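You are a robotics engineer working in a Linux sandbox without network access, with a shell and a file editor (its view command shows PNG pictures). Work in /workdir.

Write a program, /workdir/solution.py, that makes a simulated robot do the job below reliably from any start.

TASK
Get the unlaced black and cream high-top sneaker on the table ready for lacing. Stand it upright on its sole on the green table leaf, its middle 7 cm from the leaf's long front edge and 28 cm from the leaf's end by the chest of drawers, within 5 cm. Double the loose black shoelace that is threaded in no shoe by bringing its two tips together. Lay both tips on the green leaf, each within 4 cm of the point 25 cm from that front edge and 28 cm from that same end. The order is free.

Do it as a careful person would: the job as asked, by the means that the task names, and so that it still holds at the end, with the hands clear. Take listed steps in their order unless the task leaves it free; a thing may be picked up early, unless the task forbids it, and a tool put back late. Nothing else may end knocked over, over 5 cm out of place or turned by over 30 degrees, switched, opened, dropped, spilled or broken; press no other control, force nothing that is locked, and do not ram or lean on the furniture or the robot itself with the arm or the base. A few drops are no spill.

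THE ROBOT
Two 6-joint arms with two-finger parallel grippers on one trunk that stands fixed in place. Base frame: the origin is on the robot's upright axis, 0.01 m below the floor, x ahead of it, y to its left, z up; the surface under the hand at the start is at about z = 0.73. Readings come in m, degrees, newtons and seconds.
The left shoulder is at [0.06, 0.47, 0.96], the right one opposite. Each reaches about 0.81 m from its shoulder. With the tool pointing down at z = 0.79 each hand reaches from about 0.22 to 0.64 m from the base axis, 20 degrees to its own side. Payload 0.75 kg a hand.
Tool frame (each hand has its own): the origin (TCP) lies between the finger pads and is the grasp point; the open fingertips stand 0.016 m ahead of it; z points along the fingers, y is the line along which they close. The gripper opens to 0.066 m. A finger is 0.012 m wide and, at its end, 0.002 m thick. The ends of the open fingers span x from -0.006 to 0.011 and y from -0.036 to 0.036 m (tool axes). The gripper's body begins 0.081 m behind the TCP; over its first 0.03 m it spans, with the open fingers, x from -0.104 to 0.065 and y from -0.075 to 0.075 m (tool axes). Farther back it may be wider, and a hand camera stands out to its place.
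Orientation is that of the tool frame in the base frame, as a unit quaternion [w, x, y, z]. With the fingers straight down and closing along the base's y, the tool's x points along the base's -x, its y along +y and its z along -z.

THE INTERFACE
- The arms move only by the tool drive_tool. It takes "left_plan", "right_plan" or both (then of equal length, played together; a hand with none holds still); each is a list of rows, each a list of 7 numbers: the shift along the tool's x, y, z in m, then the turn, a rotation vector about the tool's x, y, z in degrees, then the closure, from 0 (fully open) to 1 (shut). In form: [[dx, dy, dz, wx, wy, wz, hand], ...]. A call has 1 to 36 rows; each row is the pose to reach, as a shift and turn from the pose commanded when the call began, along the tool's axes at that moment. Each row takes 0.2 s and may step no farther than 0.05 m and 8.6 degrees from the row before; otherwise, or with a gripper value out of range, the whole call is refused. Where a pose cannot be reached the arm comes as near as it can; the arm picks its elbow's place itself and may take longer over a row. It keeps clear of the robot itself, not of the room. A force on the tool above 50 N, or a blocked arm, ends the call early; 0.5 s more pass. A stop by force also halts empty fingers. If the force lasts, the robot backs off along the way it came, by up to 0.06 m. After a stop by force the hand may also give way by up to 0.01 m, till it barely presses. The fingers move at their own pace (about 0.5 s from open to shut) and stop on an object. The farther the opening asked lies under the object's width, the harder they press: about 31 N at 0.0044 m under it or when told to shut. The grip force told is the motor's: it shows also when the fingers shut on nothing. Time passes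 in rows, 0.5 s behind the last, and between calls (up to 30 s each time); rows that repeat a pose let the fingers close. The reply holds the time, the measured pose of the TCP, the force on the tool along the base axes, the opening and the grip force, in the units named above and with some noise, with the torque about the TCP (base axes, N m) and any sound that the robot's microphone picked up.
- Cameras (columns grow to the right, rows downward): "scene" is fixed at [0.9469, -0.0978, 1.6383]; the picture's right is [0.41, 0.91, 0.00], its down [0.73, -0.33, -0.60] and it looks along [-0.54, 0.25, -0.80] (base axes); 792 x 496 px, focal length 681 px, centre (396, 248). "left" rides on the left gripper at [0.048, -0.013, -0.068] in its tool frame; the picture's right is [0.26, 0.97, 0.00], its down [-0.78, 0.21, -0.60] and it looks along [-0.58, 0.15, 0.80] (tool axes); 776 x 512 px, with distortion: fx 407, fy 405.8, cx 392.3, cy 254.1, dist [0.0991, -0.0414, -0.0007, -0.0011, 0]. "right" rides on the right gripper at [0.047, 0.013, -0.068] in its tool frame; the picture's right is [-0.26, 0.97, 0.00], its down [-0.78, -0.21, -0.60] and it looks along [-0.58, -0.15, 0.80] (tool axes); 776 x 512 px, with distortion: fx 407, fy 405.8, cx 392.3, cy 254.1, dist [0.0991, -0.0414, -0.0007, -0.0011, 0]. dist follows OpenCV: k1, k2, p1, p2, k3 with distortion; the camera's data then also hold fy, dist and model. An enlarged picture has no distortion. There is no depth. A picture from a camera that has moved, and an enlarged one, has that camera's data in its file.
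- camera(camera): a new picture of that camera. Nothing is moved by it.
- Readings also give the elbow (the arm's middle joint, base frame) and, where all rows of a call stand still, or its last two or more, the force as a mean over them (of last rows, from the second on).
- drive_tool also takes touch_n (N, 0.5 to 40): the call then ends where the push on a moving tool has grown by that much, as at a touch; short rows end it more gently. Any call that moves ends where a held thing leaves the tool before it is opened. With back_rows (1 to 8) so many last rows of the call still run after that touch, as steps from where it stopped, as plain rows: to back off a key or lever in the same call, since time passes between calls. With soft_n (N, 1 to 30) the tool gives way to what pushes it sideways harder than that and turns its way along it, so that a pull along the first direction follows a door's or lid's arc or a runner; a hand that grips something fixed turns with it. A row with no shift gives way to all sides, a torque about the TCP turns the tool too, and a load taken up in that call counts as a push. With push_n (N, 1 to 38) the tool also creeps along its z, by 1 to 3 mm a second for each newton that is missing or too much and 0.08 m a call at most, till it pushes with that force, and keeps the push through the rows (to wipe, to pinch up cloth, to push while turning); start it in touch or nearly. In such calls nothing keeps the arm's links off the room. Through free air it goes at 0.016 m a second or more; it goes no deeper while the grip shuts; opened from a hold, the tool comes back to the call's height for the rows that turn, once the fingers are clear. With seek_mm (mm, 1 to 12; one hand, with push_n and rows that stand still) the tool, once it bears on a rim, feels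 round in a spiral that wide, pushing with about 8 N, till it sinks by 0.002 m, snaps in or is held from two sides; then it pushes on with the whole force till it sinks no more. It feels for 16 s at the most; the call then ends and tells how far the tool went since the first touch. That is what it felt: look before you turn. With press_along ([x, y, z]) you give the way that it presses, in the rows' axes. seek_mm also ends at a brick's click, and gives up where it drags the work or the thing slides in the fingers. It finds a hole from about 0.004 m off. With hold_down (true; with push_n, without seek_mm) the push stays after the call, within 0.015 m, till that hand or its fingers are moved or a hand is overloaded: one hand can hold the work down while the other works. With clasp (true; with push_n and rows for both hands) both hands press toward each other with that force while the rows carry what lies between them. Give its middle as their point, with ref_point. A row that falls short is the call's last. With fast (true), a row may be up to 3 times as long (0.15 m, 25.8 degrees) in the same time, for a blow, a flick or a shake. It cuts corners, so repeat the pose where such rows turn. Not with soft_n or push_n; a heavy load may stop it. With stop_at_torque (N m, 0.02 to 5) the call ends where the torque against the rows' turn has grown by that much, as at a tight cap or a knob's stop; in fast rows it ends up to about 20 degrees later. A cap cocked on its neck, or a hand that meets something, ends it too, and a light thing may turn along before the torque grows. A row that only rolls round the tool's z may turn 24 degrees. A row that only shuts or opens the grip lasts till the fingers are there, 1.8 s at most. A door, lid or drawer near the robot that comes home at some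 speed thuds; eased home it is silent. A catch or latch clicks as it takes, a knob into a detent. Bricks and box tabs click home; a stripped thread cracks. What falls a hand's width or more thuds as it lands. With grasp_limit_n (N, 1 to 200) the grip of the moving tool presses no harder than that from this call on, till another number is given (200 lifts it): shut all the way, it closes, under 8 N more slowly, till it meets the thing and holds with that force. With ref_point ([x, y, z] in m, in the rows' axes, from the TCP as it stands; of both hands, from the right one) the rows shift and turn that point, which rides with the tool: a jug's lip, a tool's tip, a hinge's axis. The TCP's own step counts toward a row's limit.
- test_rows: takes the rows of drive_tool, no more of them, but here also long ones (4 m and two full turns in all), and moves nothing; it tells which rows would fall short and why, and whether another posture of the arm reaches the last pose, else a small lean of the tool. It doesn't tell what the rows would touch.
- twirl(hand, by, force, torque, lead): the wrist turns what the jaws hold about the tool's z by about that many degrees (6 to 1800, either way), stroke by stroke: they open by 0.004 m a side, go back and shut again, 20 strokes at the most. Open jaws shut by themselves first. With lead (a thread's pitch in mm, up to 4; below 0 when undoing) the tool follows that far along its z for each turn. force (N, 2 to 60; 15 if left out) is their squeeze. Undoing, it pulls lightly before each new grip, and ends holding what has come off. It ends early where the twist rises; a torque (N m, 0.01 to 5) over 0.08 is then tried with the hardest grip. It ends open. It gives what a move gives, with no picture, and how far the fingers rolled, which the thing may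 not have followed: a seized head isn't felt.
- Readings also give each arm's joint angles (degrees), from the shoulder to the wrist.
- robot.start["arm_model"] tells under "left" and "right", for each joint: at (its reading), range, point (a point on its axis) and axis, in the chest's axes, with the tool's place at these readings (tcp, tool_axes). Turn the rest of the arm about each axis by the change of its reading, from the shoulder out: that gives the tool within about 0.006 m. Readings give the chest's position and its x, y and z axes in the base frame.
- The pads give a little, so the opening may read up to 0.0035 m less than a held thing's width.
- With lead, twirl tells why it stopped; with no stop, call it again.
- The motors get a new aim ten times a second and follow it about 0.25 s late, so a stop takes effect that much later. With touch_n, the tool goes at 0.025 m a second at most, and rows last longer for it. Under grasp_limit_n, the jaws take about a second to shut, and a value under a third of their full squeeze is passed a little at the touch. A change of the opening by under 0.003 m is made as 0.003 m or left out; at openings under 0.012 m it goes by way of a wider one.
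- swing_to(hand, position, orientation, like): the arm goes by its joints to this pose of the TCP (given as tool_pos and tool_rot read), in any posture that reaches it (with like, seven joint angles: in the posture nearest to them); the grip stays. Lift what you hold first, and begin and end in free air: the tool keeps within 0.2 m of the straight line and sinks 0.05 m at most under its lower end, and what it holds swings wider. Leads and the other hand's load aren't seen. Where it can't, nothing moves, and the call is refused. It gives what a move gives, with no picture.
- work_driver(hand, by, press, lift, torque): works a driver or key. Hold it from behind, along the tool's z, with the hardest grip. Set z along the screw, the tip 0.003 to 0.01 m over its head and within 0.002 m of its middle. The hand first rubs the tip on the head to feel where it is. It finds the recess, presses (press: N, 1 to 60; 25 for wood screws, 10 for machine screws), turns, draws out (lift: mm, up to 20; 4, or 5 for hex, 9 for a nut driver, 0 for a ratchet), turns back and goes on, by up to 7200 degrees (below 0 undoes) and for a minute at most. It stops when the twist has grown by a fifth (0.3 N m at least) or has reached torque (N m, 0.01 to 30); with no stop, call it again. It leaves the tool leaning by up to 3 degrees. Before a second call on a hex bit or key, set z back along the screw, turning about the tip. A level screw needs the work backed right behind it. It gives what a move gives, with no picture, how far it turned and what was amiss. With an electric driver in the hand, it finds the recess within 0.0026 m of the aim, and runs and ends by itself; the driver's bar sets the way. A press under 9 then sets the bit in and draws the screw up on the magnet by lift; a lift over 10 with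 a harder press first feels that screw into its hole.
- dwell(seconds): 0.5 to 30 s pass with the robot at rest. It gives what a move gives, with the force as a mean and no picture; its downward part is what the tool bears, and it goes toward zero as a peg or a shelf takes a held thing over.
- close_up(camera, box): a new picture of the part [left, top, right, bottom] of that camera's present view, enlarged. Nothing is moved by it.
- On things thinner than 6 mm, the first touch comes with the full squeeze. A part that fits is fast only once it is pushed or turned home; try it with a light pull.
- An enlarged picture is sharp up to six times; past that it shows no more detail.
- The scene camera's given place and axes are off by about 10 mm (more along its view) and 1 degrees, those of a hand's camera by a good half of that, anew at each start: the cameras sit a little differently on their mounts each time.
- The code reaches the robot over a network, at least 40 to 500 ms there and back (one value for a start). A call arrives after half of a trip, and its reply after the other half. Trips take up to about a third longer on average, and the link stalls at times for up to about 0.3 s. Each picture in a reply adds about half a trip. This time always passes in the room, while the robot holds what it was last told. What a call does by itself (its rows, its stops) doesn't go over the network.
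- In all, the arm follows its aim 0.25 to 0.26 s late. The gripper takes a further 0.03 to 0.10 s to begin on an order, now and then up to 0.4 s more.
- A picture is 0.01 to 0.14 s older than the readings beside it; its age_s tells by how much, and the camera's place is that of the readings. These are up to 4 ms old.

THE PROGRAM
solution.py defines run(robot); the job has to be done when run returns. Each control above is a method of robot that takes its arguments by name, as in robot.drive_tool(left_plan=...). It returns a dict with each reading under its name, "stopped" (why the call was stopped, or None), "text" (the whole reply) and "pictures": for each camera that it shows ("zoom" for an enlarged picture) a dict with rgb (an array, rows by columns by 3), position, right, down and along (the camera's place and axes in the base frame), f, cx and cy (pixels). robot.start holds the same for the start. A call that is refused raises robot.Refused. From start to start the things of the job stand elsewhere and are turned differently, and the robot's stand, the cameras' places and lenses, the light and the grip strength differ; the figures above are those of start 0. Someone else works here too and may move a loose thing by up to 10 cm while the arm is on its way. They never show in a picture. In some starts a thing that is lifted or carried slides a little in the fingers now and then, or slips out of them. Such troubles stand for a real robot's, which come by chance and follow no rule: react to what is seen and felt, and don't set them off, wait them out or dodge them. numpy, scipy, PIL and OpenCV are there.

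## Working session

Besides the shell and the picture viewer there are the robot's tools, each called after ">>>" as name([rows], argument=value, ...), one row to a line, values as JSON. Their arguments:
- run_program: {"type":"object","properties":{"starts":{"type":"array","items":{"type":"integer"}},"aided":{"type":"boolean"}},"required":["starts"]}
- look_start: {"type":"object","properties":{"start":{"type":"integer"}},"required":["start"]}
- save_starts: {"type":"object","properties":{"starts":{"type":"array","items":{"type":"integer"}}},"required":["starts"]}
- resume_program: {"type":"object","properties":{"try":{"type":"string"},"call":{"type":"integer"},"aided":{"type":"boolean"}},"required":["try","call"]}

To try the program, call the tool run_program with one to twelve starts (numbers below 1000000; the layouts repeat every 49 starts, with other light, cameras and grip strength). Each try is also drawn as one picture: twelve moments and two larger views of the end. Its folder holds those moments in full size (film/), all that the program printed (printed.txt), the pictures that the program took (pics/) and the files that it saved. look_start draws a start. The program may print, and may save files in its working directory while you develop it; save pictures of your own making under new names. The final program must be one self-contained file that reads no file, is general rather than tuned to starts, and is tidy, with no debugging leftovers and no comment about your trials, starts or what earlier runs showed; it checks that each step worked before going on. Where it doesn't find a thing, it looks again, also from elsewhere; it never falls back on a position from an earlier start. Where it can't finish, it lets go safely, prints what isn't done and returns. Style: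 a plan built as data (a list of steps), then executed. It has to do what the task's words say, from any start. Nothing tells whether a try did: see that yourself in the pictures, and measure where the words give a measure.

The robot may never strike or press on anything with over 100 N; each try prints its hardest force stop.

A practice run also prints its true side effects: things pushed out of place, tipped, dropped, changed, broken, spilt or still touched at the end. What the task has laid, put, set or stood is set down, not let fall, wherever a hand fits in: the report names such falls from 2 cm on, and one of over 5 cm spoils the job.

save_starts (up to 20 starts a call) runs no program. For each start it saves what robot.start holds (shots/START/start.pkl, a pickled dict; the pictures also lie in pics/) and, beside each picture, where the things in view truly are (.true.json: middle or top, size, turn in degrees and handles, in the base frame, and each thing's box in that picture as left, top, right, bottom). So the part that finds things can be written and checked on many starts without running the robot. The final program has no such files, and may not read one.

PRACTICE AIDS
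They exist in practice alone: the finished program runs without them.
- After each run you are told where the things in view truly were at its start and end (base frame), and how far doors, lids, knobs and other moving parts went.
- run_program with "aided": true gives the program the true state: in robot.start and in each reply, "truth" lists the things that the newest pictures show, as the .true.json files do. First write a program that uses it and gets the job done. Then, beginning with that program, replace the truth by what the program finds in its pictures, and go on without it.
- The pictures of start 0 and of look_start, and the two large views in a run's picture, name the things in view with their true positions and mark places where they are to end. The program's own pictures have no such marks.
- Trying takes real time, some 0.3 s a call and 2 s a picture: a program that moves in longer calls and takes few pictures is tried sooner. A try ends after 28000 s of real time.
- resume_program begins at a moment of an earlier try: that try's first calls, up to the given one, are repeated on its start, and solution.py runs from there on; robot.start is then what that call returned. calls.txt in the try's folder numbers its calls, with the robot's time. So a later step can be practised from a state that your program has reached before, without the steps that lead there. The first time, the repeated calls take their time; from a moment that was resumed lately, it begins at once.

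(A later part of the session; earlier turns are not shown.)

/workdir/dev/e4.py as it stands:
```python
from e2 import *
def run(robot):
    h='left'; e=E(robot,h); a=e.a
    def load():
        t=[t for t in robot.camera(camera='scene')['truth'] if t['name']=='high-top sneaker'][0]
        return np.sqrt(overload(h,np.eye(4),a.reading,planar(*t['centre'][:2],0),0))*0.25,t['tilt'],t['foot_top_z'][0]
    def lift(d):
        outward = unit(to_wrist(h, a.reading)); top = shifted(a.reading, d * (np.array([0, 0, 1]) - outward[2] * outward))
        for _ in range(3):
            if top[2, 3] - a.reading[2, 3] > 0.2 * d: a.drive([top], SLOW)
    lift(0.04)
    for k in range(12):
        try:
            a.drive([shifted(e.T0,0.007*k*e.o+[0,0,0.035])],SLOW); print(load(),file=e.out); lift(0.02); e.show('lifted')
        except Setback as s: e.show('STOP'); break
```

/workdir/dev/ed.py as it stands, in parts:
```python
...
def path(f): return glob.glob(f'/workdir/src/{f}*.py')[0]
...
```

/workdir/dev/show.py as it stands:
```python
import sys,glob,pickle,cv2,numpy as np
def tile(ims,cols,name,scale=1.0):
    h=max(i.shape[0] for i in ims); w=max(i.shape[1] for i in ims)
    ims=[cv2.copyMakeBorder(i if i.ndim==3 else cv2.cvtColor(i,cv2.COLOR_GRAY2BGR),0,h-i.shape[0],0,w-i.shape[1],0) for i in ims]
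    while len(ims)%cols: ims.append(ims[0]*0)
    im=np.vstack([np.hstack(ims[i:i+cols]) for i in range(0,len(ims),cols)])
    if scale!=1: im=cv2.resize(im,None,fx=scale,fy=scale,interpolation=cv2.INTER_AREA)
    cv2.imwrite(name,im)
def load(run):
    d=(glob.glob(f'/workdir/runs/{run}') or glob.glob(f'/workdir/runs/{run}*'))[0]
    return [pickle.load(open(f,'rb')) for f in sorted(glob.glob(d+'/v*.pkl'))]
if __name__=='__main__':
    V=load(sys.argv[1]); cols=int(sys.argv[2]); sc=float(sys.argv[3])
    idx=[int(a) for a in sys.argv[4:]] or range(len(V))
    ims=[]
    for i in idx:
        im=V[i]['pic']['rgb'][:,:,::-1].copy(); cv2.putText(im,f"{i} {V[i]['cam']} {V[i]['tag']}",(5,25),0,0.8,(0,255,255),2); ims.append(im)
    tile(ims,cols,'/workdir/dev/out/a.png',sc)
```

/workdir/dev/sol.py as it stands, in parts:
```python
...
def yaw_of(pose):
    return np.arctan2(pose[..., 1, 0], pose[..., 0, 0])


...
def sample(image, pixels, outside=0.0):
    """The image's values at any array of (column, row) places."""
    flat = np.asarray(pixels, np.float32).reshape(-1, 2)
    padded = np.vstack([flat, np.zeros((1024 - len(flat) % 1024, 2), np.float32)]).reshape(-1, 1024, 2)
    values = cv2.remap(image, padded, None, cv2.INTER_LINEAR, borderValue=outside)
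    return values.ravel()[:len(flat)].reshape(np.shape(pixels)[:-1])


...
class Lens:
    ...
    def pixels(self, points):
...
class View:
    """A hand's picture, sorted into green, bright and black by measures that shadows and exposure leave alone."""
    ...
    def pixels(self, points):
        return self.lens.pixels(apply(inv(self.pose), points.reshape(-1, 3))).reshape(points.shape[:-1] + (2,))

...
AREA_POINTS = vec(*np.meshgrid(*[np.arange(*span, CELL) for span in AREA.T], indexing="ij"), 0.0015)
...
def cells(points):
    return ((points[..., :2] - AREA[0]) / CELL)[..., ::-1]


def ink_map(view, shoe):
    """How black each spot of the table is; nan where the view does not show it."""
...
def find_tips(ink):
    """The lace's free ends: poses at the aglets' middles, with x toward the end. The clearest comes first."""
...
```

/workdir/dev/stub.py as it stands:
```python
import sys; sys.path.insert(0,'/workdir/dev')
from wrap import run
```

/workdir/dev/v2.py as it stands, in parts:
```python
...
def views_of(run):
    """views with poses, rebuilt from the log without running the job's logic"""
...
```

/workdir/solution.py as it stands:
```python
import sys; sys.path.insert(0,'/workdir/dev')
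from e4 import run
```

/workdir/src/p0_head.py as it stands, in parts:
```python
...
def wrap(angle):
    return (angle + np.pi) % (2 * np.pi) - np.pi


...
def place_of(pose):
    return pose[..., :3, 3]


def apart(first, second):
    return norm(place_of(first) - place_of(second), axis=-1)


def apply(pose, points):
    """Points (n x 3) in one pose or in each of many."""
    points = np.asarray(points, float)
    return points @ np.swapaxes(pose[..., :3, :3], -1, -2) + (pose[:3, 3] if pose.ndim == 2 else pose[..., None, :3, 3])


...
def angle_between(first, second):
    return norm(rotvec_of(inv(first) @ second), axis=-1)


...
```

```bash
cd /workdir; cat runs/024*/exp.txt; cp dev/stub.py solution.py; sed -n '/^\[7[0-9] /,/^\[168 /p' runs/023_start48/diag.txt | cut -c1-250 | head -50
```

```text
start q [54.8 55.7] dz 0 dr 0 Fr 9 Fz 11 F 14 o 24.8 shoe [348. 101. 795.] yaw -176.0 tilt 2 foot 0.718
(np.float64(10.342344301183411), 1, 0.756)
lifted q [50.4 52.9] dz 54 dr -3 Fr -2 Fz -14 F 14 o 24.4 
(np.float64(10.447928367976427), 2, 0.755)
lifted q [51.7 50.5] dz 54 dr 3 Fr 5 Fz -12 F 13 o 24.4 
(np.float64(10.598783164516853), 2, 0.754)
lifted q [53.5 47. ] dz 56 dr 11 Fr 15 Fz -10 F 18 o 24.0 
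(np.float64(10.70590108844909), 3, 0.751)
lifted q [55.4 43.8] dz 53 dr 16 Fr 13 Fz -10 F 17 o 24.0 
(np.float64(10.866069232962754), 2, 0.753)
lifted q [57.7 39.6] dz 54 dr 25 Fr 18 Fz -9 F 20 o 24.0 
(np.float64(10.974998955236437), 3, 0.752)
lifted q [59.1 37. ] dz 53 dr 29 Fr 4 Fz -13 F 13 o 24.0 
(np.float64(11.178524289393753), 2, 0.753)
lifted q [62.1 31.2] dz 54 dr 40 Fr 13 Fz -11 F 17 o 23.6 
(np.float64(11.270416784904505), 2, 0.753)
lifted q [63.6 27.6] dz 58 dr 42 Fr 42 Fz -3 F 42 o 23.6 
(np.float64(11.463099945437387), 2, 0.753)
lifted q [68.5 18.7] dz 54 dr 55 Fr 9 Fz -12 F 15 o 23.6 
(np.float64(11.573873772205568), 2, 0.754)
STOP q [73.4 11.1] dz 44 dr 57 Fr -32 Fz -7 F 33 o 23.6 
[71 145s p12] touch (76,406,112|180) aim (76,406,112|-180) [ 2. -8. 22.]
[84 169s p16]   find_shoe (73,281,0|-92) fit 0.86 seen 0.2087 true (78,279,76|-92)t0
[84 169s p16] stock shoe (73,281,0|-92) true (78,279,76|-92)t0 leads (286,100,0|-1)1.8 (324,400,0|166)1.0 true (306,415,2|131)t2 (292,101,2|-4)t21
[84 169s p16] plan_tip right 0.4 (281,100,16|-1) 0 -> (253,268,17|-165) 18
[88 186s p17]   tips (285,100,0|-6)0.60/22 true (306,415,2|131)t2 (292,101,2|-4)t21
[88 186s p17] plan_tip right 0.4 (280,100,16|-6) 0 -> (253,267,16|-171) 18
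[95 195s p17] touch (281,102,15|-6) aim (280,100,16|-6) [ 9.  7. 17.]
[96 197s p17] grip right 0.0016 (282,99,15|-6) [-17. -12.  17.]
[105 216s p17] carried (257,269,39|-171) 0.0016
[110 221s p17] touch (255,269,17|-171) aim (253,267,16|-171) [-16. -15.  13.]
[114 227s p18]   tips (254,274,0|-168)0.78/20 true (306,415,2|131)t2 (256,275,2|-169)t16
[114 227s p18] sorted laid (254,274,0|-168) leads (324,400,0|166)
[114 227s p18] plan_tip left 0.3 (327,400,17|166) 8 -> (252,291,17|-158) 12
[119 242s p19]   tips (304,420,0|129)0.31/28 true (306,415,2|131)t2 (256,275,2|-169)t16
[129 262s p23]   find_shoe (73,281,0|-92) fit 0.86 seen 0.2011 true (78,279,76|-92)t0
[129 262s p23] stock shoe (73,281,0|-92) true (78,279,76|-92)t0 leads (255,274,0|-171)1.6 (307,411,0|127)0.8 true (306,415,2|131)t2 (256,275,2|-169)t16
[129 262s p23] plan_tip left 0.2 (310,407,16|127) 0 -> (254,291,16|-179) 12
[133 278s p24]   tips (252,280,0|-171)0.28/5 true (306,415,2|131)t2 (256,275,2|-169)t16
[162 358s p32]   find_shoe (73,281,0|-92) fit 0.85 seen 0.2759 true (78,279,76|-92)t0
[162 358s p32] stock shoe (73,281,0|-92) true (78,279,76|-92)t0 leads (255,275,0|-169)3.4 (306,413,0|130)2.3 true (306,415,2|131)t2 (256,275,2|-169)t16
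[162 358s p32] plan_tip left 0.2 (309,409,16|130) 0 -> (252,289,17|-179) 12
[167 381s p33]   tips (256,280,0|-167)0.62/5 true (306,415,2|131)t2 (256,275,2|-169)t16
[167 381s p33] PRINT lay the other tip beside it: no further lace tip is to be seen
[177 403s p37]   find_shoe (74,281,0|-92) fit 0.86 seen 0.2016 true (78,279,76|-92)t0
[177 403s p37] stock shoe (74,281,0|-92) true (78,279,76|-92)t0 leads (325,400,0|170)1.8 (256,275,0|-174)1.1 true (306,415,2|131)t2 (256,275,2|-169)t16
[177 403s p37] plan_tip left 0.3 (328,399,17|170) 8 -> (248,291,17|-155) 12
[181 418s p38]   tips  true (306,415,2|131)t2 (256,275,2|-169)t16
[205 482s p46]   find_shoe (73,281,0|-92) fit 0.79 seen 0.2631 true (78,279,76|-92)t0
[205 482s p46] stock shoe (73,281,0|-92) true (78,279,76|-92)t0 leads (254,279,0|-169)3.1 (306,412,0|131)1.5 true (306,415,2|131)t2 (256,275,2|-169)t16
[205 482s p46] plan_tip left 0.2 (309,409,16|131) 0 -> (253,291,17|-174) 12
[211 511s p47]   tips (255,280,0|-173)0.65/5 true (306,415,2|131)t2 (256,275,2|-169)t16
[211 511s p47] PRINT lay the other tip beside it: no further lace tip is to be seen
[221 533s p51]   find_shoe (73,281,0|-92) fit 0.86 seen 0.2006 true (78,279,76|-92)t0
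[221 533s p51] stock shoe (73,281,0|-92) true (78,279,76|-92)t0 leads (323,400,0|162)1.6 (255,274,0|-170)1.5 true (306,415,2|131)t2 (256,275,2|-169)t16
[221 533s p51] plan_tip left 0.3 (326,399,17|162) 8 -> (252,291,17|-162) 12
[225 548s p52]   tips (304,419,0|129)0.37/27 true (306,415,2|131)t2 (256,275,2|-169)t16
[225 548s p52] plan_tip left 0.7 (308,416,16|144) 0 -> (257,292,16|-168) 12
[232 557s p52] touch (311,414,13|144) aim (308,416,16|144) [ 9. -4. 11.]
[233 559s p52] grip left 0.0016 (308,410,13|143) [ 1. -2. 10.]
[242 572s p52] carried (258,290,38|-168) 0.0016
[247 577s p52] touch (260,288,14|-168) aim (257,292,16|-168) [-19.  21.  11.]
[251 583s p53]   tips (253,285,0|-170)0.91/30 (255,275,0|-157)0.85/15 true (254,280,2|-170)t2 (257,270,2|-160)t16
[251 583s p53] sorted laid (253,285,0|-170) (255,275,0|-157) leads (255,274,0|-170)
[261 602s p57]   find_shoe (73,281,0|-92) fit 0.86 seen 0.2057 true (78,279,76|-92)t0
[261 602s p57] stock shoe (73,281,0|-92) true (78,279,76|-92)t0 leads (252,279,0|-171)2.8 (315,-20,0|80)0.3 true (254,280,2|-170)t2 (257,270,2|-160)t16
[261 602s p57] plan_tip left 1.8 (253,280,18|174) 16 -> (254,277,15|-167) 18
[265 618s p58]   tips (255,274,0|-157)0.91/17 (252,284,0|-167)0.90/23 true (254,280,2|-170)t2 (257,270,2|-160)t16
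[265 618s p58] plan_tip left 1.5 (254,286,17|-166) 11 -> (252,291,17|-172) 12
[272 628s p58] touch (255,286,16|-166) aim (254,286,17|-166) [ 10. -14.  16.]
[273 630s p58] grip left 0.0 (255,283,17|-166) [ 5. -8. 11.]
```

```bash
cd /workdir/dev; cat v1.py v2.py m0.py; python3 v1.py 023_start48 2 1 19 24 33 38
```

```text
import sys,pickle,cv2,numpy as np
from wrap import unpack
from show import tile
run=sys.argv[1]; cols=int(sys.argv[2]); sc=float(sys.argv[3]); want=[int(a) for a in sys.argv[4:]]
log=pickle.load(open(f'/workdir/runs/{run}/log.pkl','rb')); n=0; ims=[]
for i,(name,kw,r) in enumerate(log):
    if name=='camera':
        n+=1
        if n in want or not want:
            im=unpack(r)['pictures'][kw['camera']]['rgb'][:,:,::-1].copy(); cv2.putText(im,f"p{n} c{i} {kw['camera']}",(5,25),0,0.8,(0,255,255),2); ims.append(im)
tile(ims,cols,'/workdir/dev/out/a.png',sc)
import sys,io,os,pickle
import wrap
from wrap import *
from show import tile
def views_of(run):
    """views with poses, rebuilt from the log without running the job's logic"""
    f=f'/workdir/runs/{run}/views.pkl'
    log=pickle.load(open(f'/workdir/runs/{run}/log.pkl','rb')); st=unpack(log[0][2]); M={}; recs=[]; op={h:OPEN for h in HANDS}; L=Log.__new__(Log); L.things={}; L.last={}; L.see(st)
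    for i,(n,kw,r) in enumerate(log):
        for h in HANDS: op[h]=r.get(h+'_opening',op[h])
        if n=='camera' and kw['camera']!='scene':
            r=unpack(r); L.see(r); recs.append((kw['camera'],r['pictures'][kw['camera']],op[kw['camera']],L.true('high-top sneaker'),L.true('lace tip'),i))
    G={}
    for h in HANDS:
        w,x,y,z=st[h+'_tool_rot']; G[h]=inv(frame(Rotation.from_quat([x,y,z,w]).as_matrix(),st[h+'_tool_pos']))@camera_pose(st['pictures'][h])
        M[h]=fit_mount([st['pictures'][h]]+[r[1] for r in recs[:4] if r[0]==h],G[h])
    V=[]
    for n,(h,p,o,ts,tt,i) in enumerate(recs):
        v=View(p,M[h],o); v.hand=h; v.rgb=p['rgb']; v.n=n+1; v.call=i; v.mount=M[h]; v.reading=camera_pose(p)@inv(G[h]); v.b=border_rays(v); v.true=planar(*ts[0][0][:2,3],yaw_of(ts[0][0])) if ts else None; v.tips=tt; V.append(v)
    A=Atlas(rough_leaf([v.reading@v.mount for v in V[:4]],[v.b for v in V[:4]]))
    fs=[A.learn_borders(A.locator(v.hand,v.reading),v.mount,*v.b) for v in V[:4]]
    for v,g in zip(V,fs): v.pose=g()@v.mount
    def more():
        yield from V[:4]
        for v in V[4:]: v.pose=A.learn_borders(A.locator(v.hand,v.reading),v.mount,*v.b)()@v.mount; yield v
    return more(),A,L
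def dots(im,v,Sh,col=None):
    P,Ar,C=FINE_SKIN[:3]; f=((apply(inv(Sh),place_of(v.pose))-P)*Ar).sum(1)>0
    for q,c in zip(v.pixels(apply(Sh,P))[f].astype(int),C[f]): cv2.circle(im,tuple(map(int,q.clip(-9,2000))),1,col or ((0,0,255) if c else (0,255,0)),-1)
if __name__=='__main__':
    ims=[]
    for a in sys.argv[3:]:
        run,ns=a.split(':'); ns=[int(n) for n in ns.split(',')]
        for v in views_of(run)[0]:
            if v.n in ns:
                im=(255*(v.rgb[:,:,::-1]/255.)**0.7).astype(np.uint8).copy()
                if v.true is not None: dots(im,v,v.true)
                cv2.putText(im,f'{run} p{v.n}',(5,25),0,0.8,(0,255,255),2); ims.append(im)
            if v.n==max(ns): break
    tile(ims,int(sys.argv[1]),'/workdir/dev/out/a.png',float(sys.argv[2]))
# collect views with true shoe poses
from v2 import *
import glob,u1
out=[]
def keep(v,T,tag):
    c=v.pixels(apply(T,[[-0.08,0,0.12]]))[0]
    if not(0<c[0]<v.lens.shape[1] and -50<c[1]<v.lens.shape[0]): return
    rel=inv(T)@v.pose
    if any(o['tag'].split(':')[0]==tag.split(':')[0] and apart(o['rel'],rel)<0.02 for o in out): return
    out.append(dict(tag=tag,rel=rel,png=cv2.imencode('.png',v.rgb)[1],lens=v.lens,pose=v.pose,true=T,mount=v.mount,hand=v.hand))
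for f in sorted(glob.glob('/workdir/runs/0[12]*/log.pkl')):
    run=f.split('/')[-2]
    if run<'011': continue
    try:
        for v in views_of(run)[0]:
            if v.true is not None: keep(v,v.true,f'{run}:{v.n}')
            if v.n>32: break
    except Exception as e: print(run,repr(e))
for s in u1.S:
    try:
        T=u1.true_shoe(s); T[2,3]=0
        for k,v in enumerate(u1.solve(s)[0]): v.mount=v.m; keep(v,T,f'007_{s}:{k+1}')
    except Exception as e: print(s,repr(e))
print(len(out))
pickle.dump(out,open('/tmp/views.pkl','wb'))
```

View /workdir/dev/out/a.png

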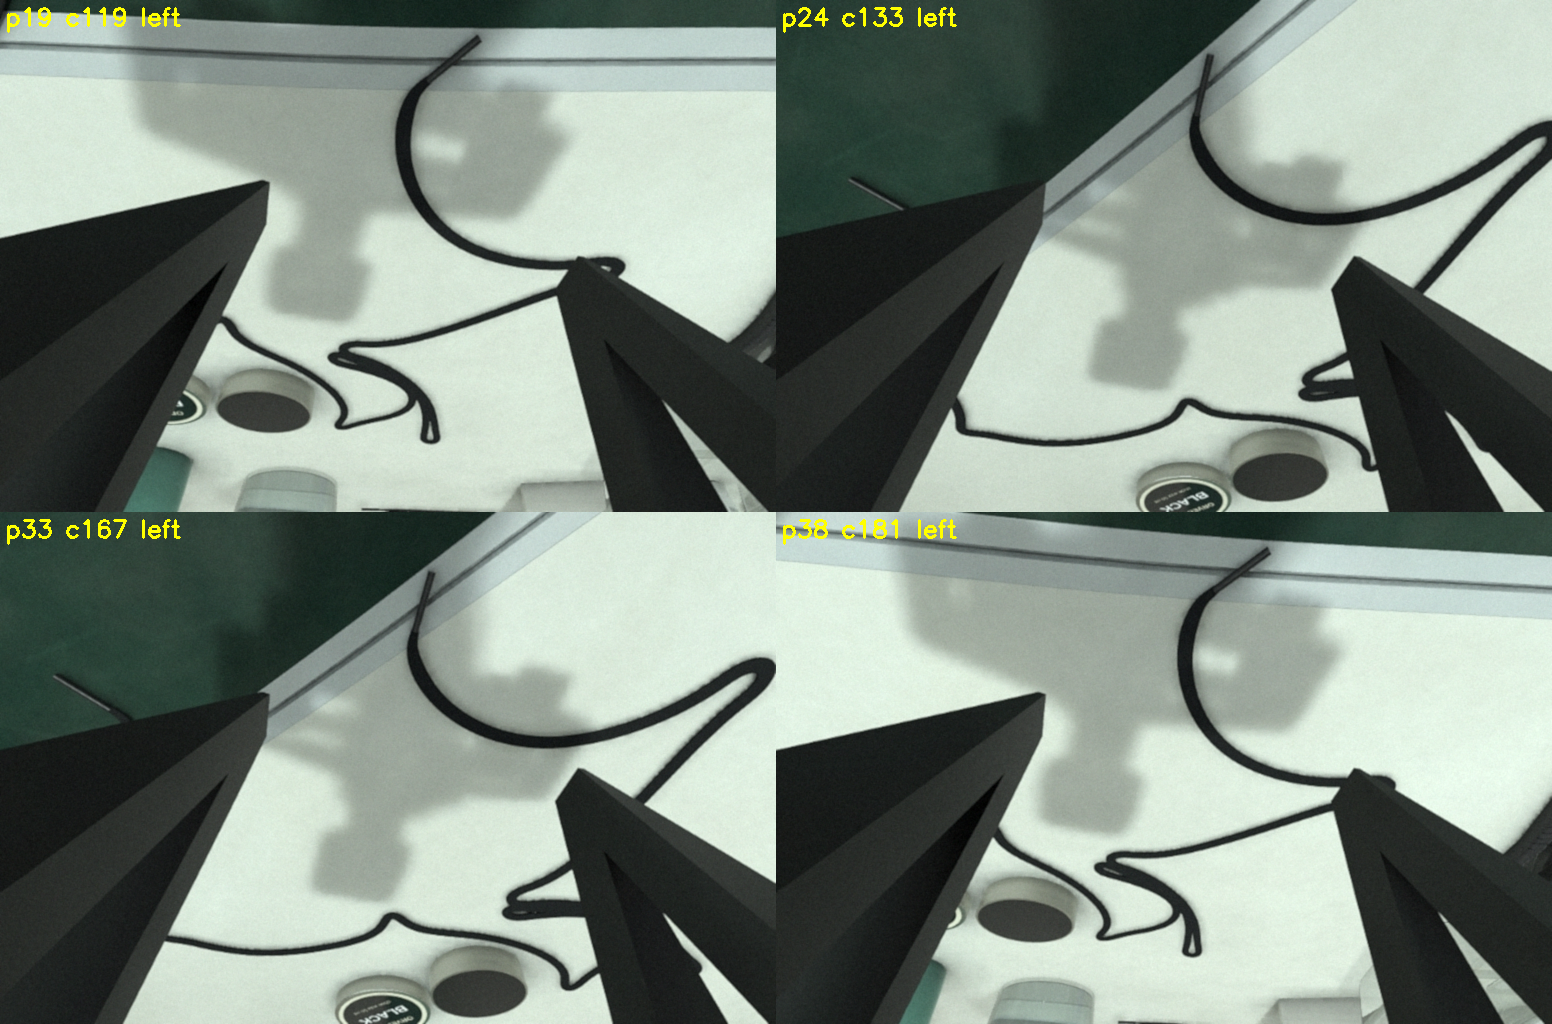

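```bash
cd /workdir/dev; cat > k0.py <<'E'
# collect views with true tips
from v2 import *
import glob,u1
from multiprocessing import Pool
def one(run):
    out=[]
    try:
        for v in views_of(run)[0]:
            tips=[(T,t) for T,t in v.tips]
            if any(apart(o['pose'],v.pose)<0.015 and angle_between(o['pose'],v.pose)<0.15 and len(o['tips'])==len(tips) and all(apart(a[0],b[0])<0.002 for a,b in zip(o['tips'],tips)) for o in out): continue
            out.append(dict(tag=f'{run}:{v.n}',png=cv2.imencode('.png',v.rgb)[1],lens=v.lens,pose=v.pose,true=v.true,mount=v.mount,hand=v.hand,tips=tips))
    except Exception as e: print(run,repr(e))
    pickle.dump(out,open(f'/tmp/tv/{run}.pkl','wb')); return len(out)
if __name__=='__main__':
    os.makedirs('/tmp/tv',exist_ok=True)
    runs=[f.split('/')[-2] for f in sorted(glob.glob('/workdir/runs/0*/log.pkl'))]
    runs=[r for r in runs if r>='011' and not os.path.exists(f'/tmp/tv/{r}.pkl')]
    print(Pool(2).map(one,runs))
E
OMP_NUM_THREADS=1 python3 k0.py; cat m4.py; cat show.py; head -30 u1.py
```

```text
[5, 5, 5, 42, 15, 16, 4, 48, 13, 54, 12, 16, 8, 10, 16, 16, 15, 25, 20, 47, 58, 25, 20, 14, 23, 18, 24, 24, 17, 39, 30, 31, 24, 44]
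from m2 import *
import sol_old,sol,sys
rng=np.random.default_rng(0); E={'old':[],'new':[]}; groups={}
def err(T,S): D=inv(T@COLLAR)@S@COLLAR; return np.r_[D[:2,3]*1000,np.degrees(yaw_of(D))]
np.set_printoptions(precision=1)
for v in load():
    d=norm(v.rel[:3,3]-[-0.08,0,0.14]); run,n=v.tag.split(':')
    if int(n)<=4: groups.setdefault(run,[]).append(v)
    if d>0.27 or v.pose[2,3]<0.18 or v.pose[2,3]>0.42: continue
    S=v.true@planar(*rng.normal(0,[0.004,0.004,0.03])); x,y,yaw=*S[:2,3],yaw_of(S); g=[v],x+np.linspace(-0.03,0.03,7),y+np.linspace(-0.03,0.03,7),yaw+rad(np.linspace(-15,15,7))
    if 'old' in sys.argv: E['old'].append(err(v.true,sol_old.find_shoe(*g)[0]))
    r=find_shoe(*g,S); e=err(v.true,r[0]); E['new'].append(e)
    if norm(e[:2])>6 or r[1]<0.6 or r[2]<0.1: print(v.tag,f'd {d:.2f} fit {r[1]:.2f} seen {r[2]:.2f}',e)
for k,e in E.items():
    if e: print(k,len(e),np.mean(e,0),np.std(e,0),np.percentile(norm(np.array(e)[:,:2],axis=1),[50,90,100]))
E={'old':[],'new':[]}; t=time.time(); F=[]
for run,vs in groups.items():
    g=vs,np.arange(0.04,0.56,0.02),np.arange(0,0.52,0.02),rad(np.arange(0,360,15))
    if 'old' in sys.argv: E['old'].append(err(vs[0].true,sol_old.find_shoe(*g)[0]))
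    r=find_shoe(*g); E['new'].append(err(vs[0].true,r[0])); F.append(r[1:])
for k,e in E.items():
    if e: print(k,len(e),np.mean(e,0),np.std(e,0),np.percentile(norm(np.array(e)[:,:2],axis=1),[50,90,100]))
print(np.min(F,0)*100,np.max(F,0)*100,(time.time()-t)/len(groups))
import sys,glob,pickle,cv2,numpy as np
def tile(ims,cols,name,scale=1.0):
    h=max(i.shape[0] for i in ims); w=max(i.shape[1] for i in ims)
    ims=[cv2.copyMakeBorder(i if i.ndim==3 else cv2.cvtColor(i,cv2.COLOR_GRAY2BGR),0,h-i.shape[0],0,w-i.shape[1],0) for i in ims]
    while len(ims)%cols: ims.append(ims[0]*0)
    im=np.vstack([np.hstack(ims[i:i+cols]) for i in range(0,len(ims),cols)])
    if scale!=1: im=cv2.resize(im,None,fx=scale,fy=scale,interpolation=cv2.INTER_AREA)
    cv2.imwrite(name,im)
def load(run):
    d=(glob.glob(f'/workdir/runs/{run}') or glob.glob(f'/workdir/runs/{run}*'))[0]
    return [pickle.load(open(f,'rb')) for f in sorted(glob.glob(d+'/v*.pkl'))]
if __name__=='__main__':
    V=load(sys.argv[1]); cols=int(sys.argv[2]); sc=float(sys.argv[3])
    idx=[int(a) for a in sys.argv[4:]] or range(len(V))
    ims=[]
    for i in idx:
        im=V[i]['pic']['rgb'][:,:,::-1].copy(); cv2.putText(im,f"{i} {V[i]['cam']} {V[i]['tag']}",(5,25),0,0.8,(0,255,255),2); ims.append(im)
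    tile(ims,cols,'/workdir/dev/out/a.png',sc)
from sol import *
from show import load,tile
import pickle,time,sys
from truth import things,leaf_frame
np.set_printoptions(precision=1,suppress=True,linewidth=200)
S=[0,1,3,4,6,9,17,20,28,33,40,45]
def qmat(q): return Rotation.from_quat([*q[1:],q[0]]).as_matrix()
def true_leaf(s):
    o,u,v,L=leaf_frame(s); return planar(o[0],o[1],np.arctan2(v[1],v[0]),L['top'][2])
def true_shoe(s):
    t=[t for t in things(s) if t['name']=='high-top sneaker'][0]
    return inv(true_leaf(s))@planar(t['centre'][0],t['centre'][1],np.radians(t['yaw']),t['foot_top_z'][0])
def true_tips(s): return [inv(true_leaf(s))@planar(*t['centre'][:2],rad(t['yaw']),t['centre'][2]) for t in things(s) if t['name']=='lace tip']
def solve(s,run=None):
    recs=load(run or f'007_start{s}'); d=pickle.load(open(f'/workdir/shots/{s}/start.pkl','rb')); M={};M2={}
    for h in HANDS:
        M[h]=inv(frame(qmat(d[h+'_tool_rot']),d[h+'_tool_pos']))@camera_pose(d['pictures'][h])
        M2[h]=fit_mount([r['pic'] for r in recs if r['cam']==h][:2]+[d['pictures'][h]],M[h])
    views=[]
    for r in recs:
        h=r['cam']
        if h=='scene': continue
        v=View(r['pic'],M2[h],r['read'][h+'_opening']); v.hand=h; v.m=M2[h]; v.rgb=r['pic']['rgb']; v.tag=r['tag']; v.reading=camera_pose(r['pic'])@inv(M[h]); v.borders=border_rays(v); views.append(v)
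    A=Atlas(rough_leaf([v.reading@M2[v.hand] for v in views[:4]],[v.borders for v in views[:4]]))
    f=[A.learn_borders(A.locator(v.hand,v.reading),M2[v.hand],*v.borders) for v in views]
    for v,g in zip(views,f): v.pose=g()@M2[v.hand]
    return views,A
def draw(v,Sh):
    im=v.rgb[:,:,::-1].copy(); P,Ar,C=FINE_SKIN
    f=((apply(inv(Sh),place_of(v.pose))-P)*Ar).sum(1)>0
```

```bash
cd /workdir/dev; cat > k1.py <<'E'
from sol import *
import sol,pickle,glob,sys,time
from show import tile
def mk(d):
    l=d['lens']; rgb=cv2.imdecode(d['png'],1)
    v=View(dict(rgb=rgb,f=l.focal[0],fy=l.focal[1],cx=l.centre[0],cy=l.centre[1],dist=l.distortion),d['mount']); v.rgb=rgb; v.pose=d['pose']; v.tag=d['tag']; v.true=d['true']; v.tips=d['tips']; return v
def run_views(run):
    last=None
    for d in pickle.load(open(f'/tmp/tv/{run}.pkl','rb')):
        if d['true'] is None: d['true']=last
        last=d['true']; yield d
def get(tag):
    for d in run_views(tag.split(':')[0]):
        if d['tag']==tag: return mk(d)
def top(v): return cv2.remap(v.rgb[:,:,::-1].copy(),v.pixels(AREA_POINTS).astype(np.float32),None,cv2.INTER_LINEAR)
def crop(im,c,r=35,k=4):
    x,y=cells(np.array(c)); return cv2.resize(cv2.getRectSubPix(im,(2*r+1,2*r+1),(float(x),float(y))),None,fx=k,fy=k,interpolation=cv2.INTER_NEAREST)
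def inkim(ink): g=(255*(1-np.clip(np.nan_to_num(ink),0,1))).astype(np.uint8); im=cv2.merge([g,g,g]); im[np.isnan(ink)]=(150,80,0); return im
def pair(v,c,ink=None,r=35,k=3,txt=''):
    ink=ink_map(v,v.true) if ink is None else ink
    a=crop((255*(top(v)/255.)**0.6).astype(np.uint8),c,r,k); cv2.putText(a,v.tag.replace('_start',' ')+txt,(2,12),0,0.4,(0,0,255),1)
    return np.vstack([a,crop(inkim(ink),c,r,k)])
def P(T): return f"({T[0,3]*1000:.0f},{T[1,3]*1000:.0f}|{np.degrees(yaw_of(T)):.0f})"
if __name__=='__main__':
    c=[float(a)/1000 for a in sys.argv[1].split(',')]; ims=[]
    for a in sys.argv[2:]:
        run,ns=a.split(':')
        for n in ns.split(','):
            v=get(f'{run}:{n}')
            if v: ims.append(pair(v,c))
    tile(ims,min(7,len(ims)),'out/a.png')
E
python3 k1.py 306,415 023_start48:13,14,15,16,19,24,33,38,47,52
```

```text
(no output)
```

View /workdir/dev/out/a.png

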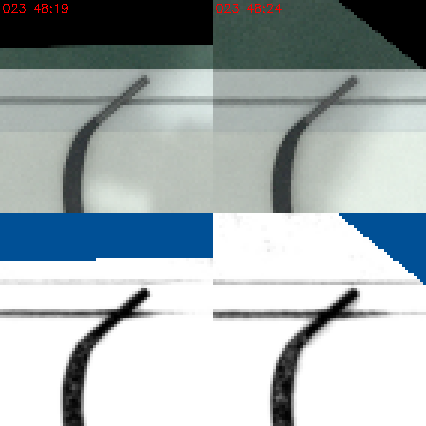

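```bash
cd /workdir/dev; cat > d.sh <<'E'
#!/bin/bash
# d.sh RUN from to
awk -v a=$2 -v b=$3 '{n=substr($1,2)+0; if(n>=a&&n<=b) print}' /workdir/runs/$1/diag.txt | grep -v "find_shoe\|carried\|touch (" | sed 's/,0|/|/g; s/ [0-9]*s p/ p/' | cut -c1-${4:-200}
E
chmod +x d.sh; ./d.sh 023_start24 80 265
```

```text
[85 p16] stock shoe (73,287|-91) true (73,290,75|-92)t0 leads (255,539|-92)1.1 (23,26|-9)0.2 true (253,542,1|-95)t3 (278,72,1|-63)t3
[85 p16] plan_tip left 0.4 (255,538,16|88) 0 -> (249,293,18|130) 18
[90 p17]   tips (255,540|-95)0.86/23 true (253,542,1|-95)t3 (278,72,1|-63)t3
[90 p17] plan_tip left 0.4 (255,539,16|85) 0 -> (249,293,18|112) 18
[98 p17] grip left 0.002 (258,537,15|85) [-14.   8.  16.]
[115 p18]   tips (254,289|-60)0.88/15 true (252,293,1|-62)t0 (278,72,1|-63)t3
[115 p18] sorted laid (254,289|-60) leads (23,26|-9)
[115 p18] plan_tip SETBACK a lace tip is out of reach
[115 p18] PRINT lay the other tip beside it: a lace tip is out of reach
[125 p22] stock shoe (72,288|-91) true (73,290,75|-92)t0 leads (254,296|-60)1.5 (284,88|-173)0.2 true (252,293,1|-62)t0 (278,72,1|-63)t3
[125 p22] plan_tip right 0.0 (289,89,16|-173) 0 -> (255,267,16|164) 0
[128 p23]   tips (282,74|-60)0.66/50 (293,-18|103)0.22/6 (266,-13|17)0.20/5 true (252,293,1|-62)t0 (278,72,1|-63)t3
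[128 p23] plan_tip right 5.0 (279,79,16|-60) 0 -> (268,277,16|-116) 0
[128 p23] plan_tip right 0.0 (279,79,16|-60) 0 -> (268,277,16|-116) 0
[131 p24]   tips (281,75|-64)0.64/31 (256,294|-61)0.30/5 true (252,293,1|-62)t0 (278,72,1|-63)t3
[131 p24] plan_tip right 0.0 (279,80,16|-64) 0 -> (272,281,16|-113) 0
[140 p24] grip right 0.002 (281,82,17|-64) [ 2.  1. 14.]
[157 p25]   tips (255,294|-60)0.90/46 (274,271|-84)0.79/7 true (252,293,1|-62)t0 (271,270,1|-88)t23
[157 p25] sorted laid (255,294|-60) (274,271|-84) leads
[167 p29] stock shoe (73,288|-91) true (73,290,75|-92)t0 leads (255,291|-60)2.4 (38,2|8)0.2 true (252,293,1|-62)t0 (271,270,1|-88)t23
[167 p29] plan_tip right 0.0 (255,291,16|120) 0 -> (255,275,16|122) 0
[171 p30]   tips (274,272|-86)0.79/40 (255,295|-58)0.22/5 true (252,293,1|-62)t0 (271,270,1|-88)t23
[171 p30] plan_tip SETBACK a lace tip is out of reach
[171 p30] PRINT lay the other tip beside it: a lace tip is out of reach
[180 p34] stock shoe (73,286|-91) true (73,290,75|-92)t0 leads (255,294|-59)2.1 true (252,293,1|-62)t0 (271,270,1|-88)t23
[180 p34] plan_tip right 0.0 (256,294,16|121) 0 -> (255,275,16|124) 0
[184 p35]   tips (254,295|-63)0.79/6 (274,271|-87)0.77/7 true (252,293,1|-62)t0 (271,270,1|-88)t23
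[184 p35] plan_tip right 0.0 (254,294,16|117) 0 -> (258,271,16|112) 0
[192 p35] grip right 0.0022 (254,294,16|117) [ 5.  5. 22.]
[209 p36]   tips (260,273|-66)0.78/8 (274,272|-84)0.73/7 true (258,271,1|-64)t0 (271,270,1|-88)t23
[209 p36] sorted laid (260,273|-66) (274,272|-84) leads
[218 p40] stock shoe (73,288|-91) true (73,290,75|-92)t0 leads (260,273|-63)2.5 true (258,271,1|-64)t0 (271,270,1|-88)t23
[218 p40] plan_tip right 0.0 (261,272,16|117) 0 -> (258,271,16|115) 0
[222 p41]   tips (260,272|-64)0.78/6 (274,271|-84)0.73/6 true (258,271,1|-64)t0 (271,270,1|-88)t23
[222 p41] plan_tip right 0.0 (260,271,16|116) 0 -> (258,271,16|114) 0
[230 p41] grip right 0.0043 (262,274,17|115) [ -6. -10.  11.]
[247 p42]   tips (263,265|-51)0.23/8 true (255,272,1|-65)t0 (262,265,1|-73)t13
[247 p42] sorted laid (258,272|-66) (274,272|-84) leads
[256 p46] stock shoe (73,287|-91) true (73,290,75|-92)t0 leads (263,266|-59)1.7 (39,2|8)0.2 true (255,272,1|-65)t0 (262,265,1|-73)t13
[256 p46] plan_tip right 0.0 (264,265,16|121) 0 -> (258,271,16|114) 0
[260 p47]   tips (263,264|-50)0.12/7 true (255,272,1|-65)t0 (262,265,1|-73)t13
[260 p47] plan_tip SETBACK a lace tip is out of reach
[260 p47] PRINT lay the other tip beside it: a lace tip is out of reach
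```

```bash
cd /workdir/dev; ./d.sh 023_start35 85 200 170; ./d.sh 021_start22 108 215 170
```

```text
[87 p16] stock shoe (87,275|86) true (84,277,75|86)t0 leads (230,125|-166)1.5 (212,440|-168)0.9 (317,-19|90)0.2 true (209,440,1|-171)t0 (224,126,1|-167)t4
[87 p16] plan_tip right 1.0 (234,127,16|-166) 0 -> (252,260,14|143) 30
[91 p17]   tips (227,128|-166)0.78/48 (246,-19|90)0.27/5 true (209,440,1|-171)t0 (224,126,1|-167)t4
[91 p17] plan_tip right 1.0 (232,129,16|-166) 0 -> (252,260,14|142) 30
[99 p17] grip SETBACK the right hand was stopped: stopped in row 1 (right hand): the force o
[99 p17] PRINT lay one lace tip at its place: the right hand was stopped: stopped in row 1 (right hand): the force on the too
[104 p17] plan_tip right 1.0 (232,129,16|-166) 0 -> (252,260,14|142) 30
[106 p18]   tips (232,127|-168)0.86/49 (246,-17|87)0.27/5 (277,-18|82)0.19/5 true (209,440,1|-171)t0 (226,124,1|-166)t5
[106 p18] plan_tip right 1.0 (237,128,16|-168) 0 -> (252,260,14|144) 30
[114 p18] grip right 0.002 (240,125,17|-168) [-12. -15.  19.]
[131 p19]   tips (250,276|146)0.78/50 true (209,441,1|-171)t0 (247,272,1|142)t4
[131 p19] sorted laid (250,276|146) leads (212,440|-168) (317,-19|90)
[131 p19] plan_tip left 0.2 (219,442,16|-168) 8 -> (261,300,16|-123) 0
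[136 p20]   tips (211,438|-167)0.70/50 true (209,441,1|-171)t0 (247,272,1|142)t4
[136 p20] plan_tip left 0.1 (218,439,16|-167) 8 -> (261,300,16|-121) 0
[143 p20] grip left 0.002 (220,443,18|-167) [-4.  7. 19.]
[160 p21]   tips (258,294|-133)0.83/46 true (254,297,1|-130)t0 (247,272,1|142)t5
[160 p21] sorted laid (250,276|146) (258,294|-133) leads (317,-19|90)
[169 p25] stock shoe (87,276|86) true (84,277,75|86)t0 leads (258,299|-131)2.5 true (254,297,1|-130)t0 (247,272,1|142)t5
[169 p25] plan_tip left 0.2 (261,303,16|-131) 0 -> (242,295,16|-142) 0
[173 p26]   tips (257,295|-129)0.82/50 true (254,297,1|-130)t0 (247,272,1|142)t5
[173 p26] plan_tip left 0.2 (261,299,16|-129) 0 -> (242,295,16|-142) 0
[182 p26] grip left 0.002 (260,299,17|-129) [-9.  8. 18.]
[200 p27]   tips (238,292|-144)0.87/42 (250,270|143)0.79/14 true (234,294,1|-145)t0 (247,272,1|142)t5
[200 p27] sorted laid (250,270|143) (238,292|-144) leads
[110 p22] stock shoe (78,276|84) true (78,276,76|84)t0 leads (177,33|59)1.3 (234,491|93)1.2 true (233,491,1|92)t2 (176,33,1|58)t4
[110 p22] plan_tip right 1.1 (179,35,16|-121) 8 -> (250,266,16|-165) 18
[113 p23]   tips (176,31|61)0.77/5 true (233,491,1|92)t2 (176,33,1|58)t4
[113 p23] plan_tip right 1.2 (176,32,16|-119) 0 -> (249,267,18|-114) 18
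[121 p23] grip right 0.0016 (181,34,16|-119) [ 4. -0. 15.]
[138 p24]   tips (256,265|8)0.70/6 true (233,491,1|91)t2 (257,264,2|9)t9
[138 p24] sorted laid (256,265|8) leads (234,491|93)
[138 p24] plan_tip left 0.0 (234,486,16|93) 0 -> (249,283,16|-147) 6
[144 p25]   tips (233,489|88)0.81/21 true (233,491,1|91)t2 (257,264,2|9)t9
[144 p25] plan_tip left 0.0 (233,484,16|88) 0 -> (258,283,16|-164) 6
[153 p25] grip left 0.0016 (235,482,14|88) [-15.  10.  19.]
[170 p26]   tips (256,279|-164)0.87/29 (260,263|3)0.61/5 true (254,278,1|-165)t2 (257,262,2|8)t9
[170 p26] sorted laid (256,279|-164) (260,263|3) leads
[180 p30] stock shoe (78,275|84) true (78,276,76|84)t0 leads (256,278|-164)2.9 (293,365|91)0.2 true (254,278,1|-165)t2 (257,262,2|8)t9
[180 p30] plan_tip left 0.6 (256,279,18|-164) 16 -> (254,274,16|-162) 6
[184 p31]   tips (256,278|-165)0.85/29 (260,263|3)0.59/5 true (254,278,1|-165)t2 (257,262,2|8)t9
[184 p31] plan_tip left 0.6 (256,278,18|-165) 16 -> (254,274,16|-164) 6
[192 p31] grip left 0.0019 (258,277,17|-165) [  7. -11.  13.]
[209 p32]   tips  true (247,274,1|-172)t0 (254,270,3|-15)t9
[209 p32] sorted laid (250,271|-164) leads (293,365|91)
[209 p32] plan_tip left 0.0 (293,360,16|91) 0 -> (250,275,16|-158) 6
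[212 p33]   tips  true (247,274,1|-172)t0 (254,270,3|-15)t9
```

```bash
cd /workdir/dev; cat > k2.py <<'E'
from k1 import *
from multiprocessing import Pool
def one(run):
    out=[]
    for d in run_views(run):
        if d['pose'][2,3]>0.23: continue
        v=mk(d); ink=ink_map(v,v.true); found=find_tips(ink); used=set()
        for T,t in v.tips:
            if T[2,3]>0.008 or np.isnan(sample(ink,cells(apply(T,np.vstack([CORE*1.8,HALO*1.2]))),np.nan)).any() or norm((place_of(T)-place_of(v.pose))[:2])>0.12: continue
            m=[i for i,f in enumerate(found) if apart(f.pose,T)<0.016 and abs(wrap(yaw_of(f.pose)-yaw_of(T)))<0.4][:1]
            s=found[m[0]].score if m else 0; e=(inv(T)@found[m[0]].pose)[:2,3] if m else None
            out.append(('T',s,v.tag,e,pair(v,place_of(T),ink,txt=f' {s:.2f}') if s<0.5 else None))
        for f in found:
            if f.score>0.25 and not any(apart(f.pose,T)<0.025 and abs(wrap(yaw_of(f.pose)-yaw_of(T)))<0.6 for T,t in v.tips): out.append(('F',f.score,v.tag,None,pair(v,place_of(f.pose),ink,txt=f' F{f.score:.2f}')))
    return out
if __name__=='__main__':
    R=sum(Pool(2).map(one,[f[8:-4] for f in sorted(glob.glob('/tmp/tv/*.pkl')) if f[8:]>=(sys.argv+['0'])[1]]),[])
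    T=[r for r in R if r[0]=='T']; F=sorted([r for r in R if r[0]=='F'],key=lambda r:-r[1])
    print(len(T),np.percentile([r[1] for r in T],[0,5,10,25,50]).round(2),[round(r[1],2) for r in F]); E=np.array([r[3] for r in T if r[3] is not None])*1000; print(E.mean(0),E.std(0))
    ims=[r[4] for r in T if r[4] is not None][:14]+[r[4] for r in F][:7]
    if ims: tile(ims,7,'out/a.png')
E
time OMP_NUM_THREADS=1 python3 k2.py
```

```text
141 [0.   0.   0.26 0.64 0.8 ] [0.32, 0.31, 0.27, 0.27]
[-0.25871849 -0.3660041 ] [2.45560623 3.03676716]
real	0m9.024s
user	0m15.651s
sys	0m1.545s
```

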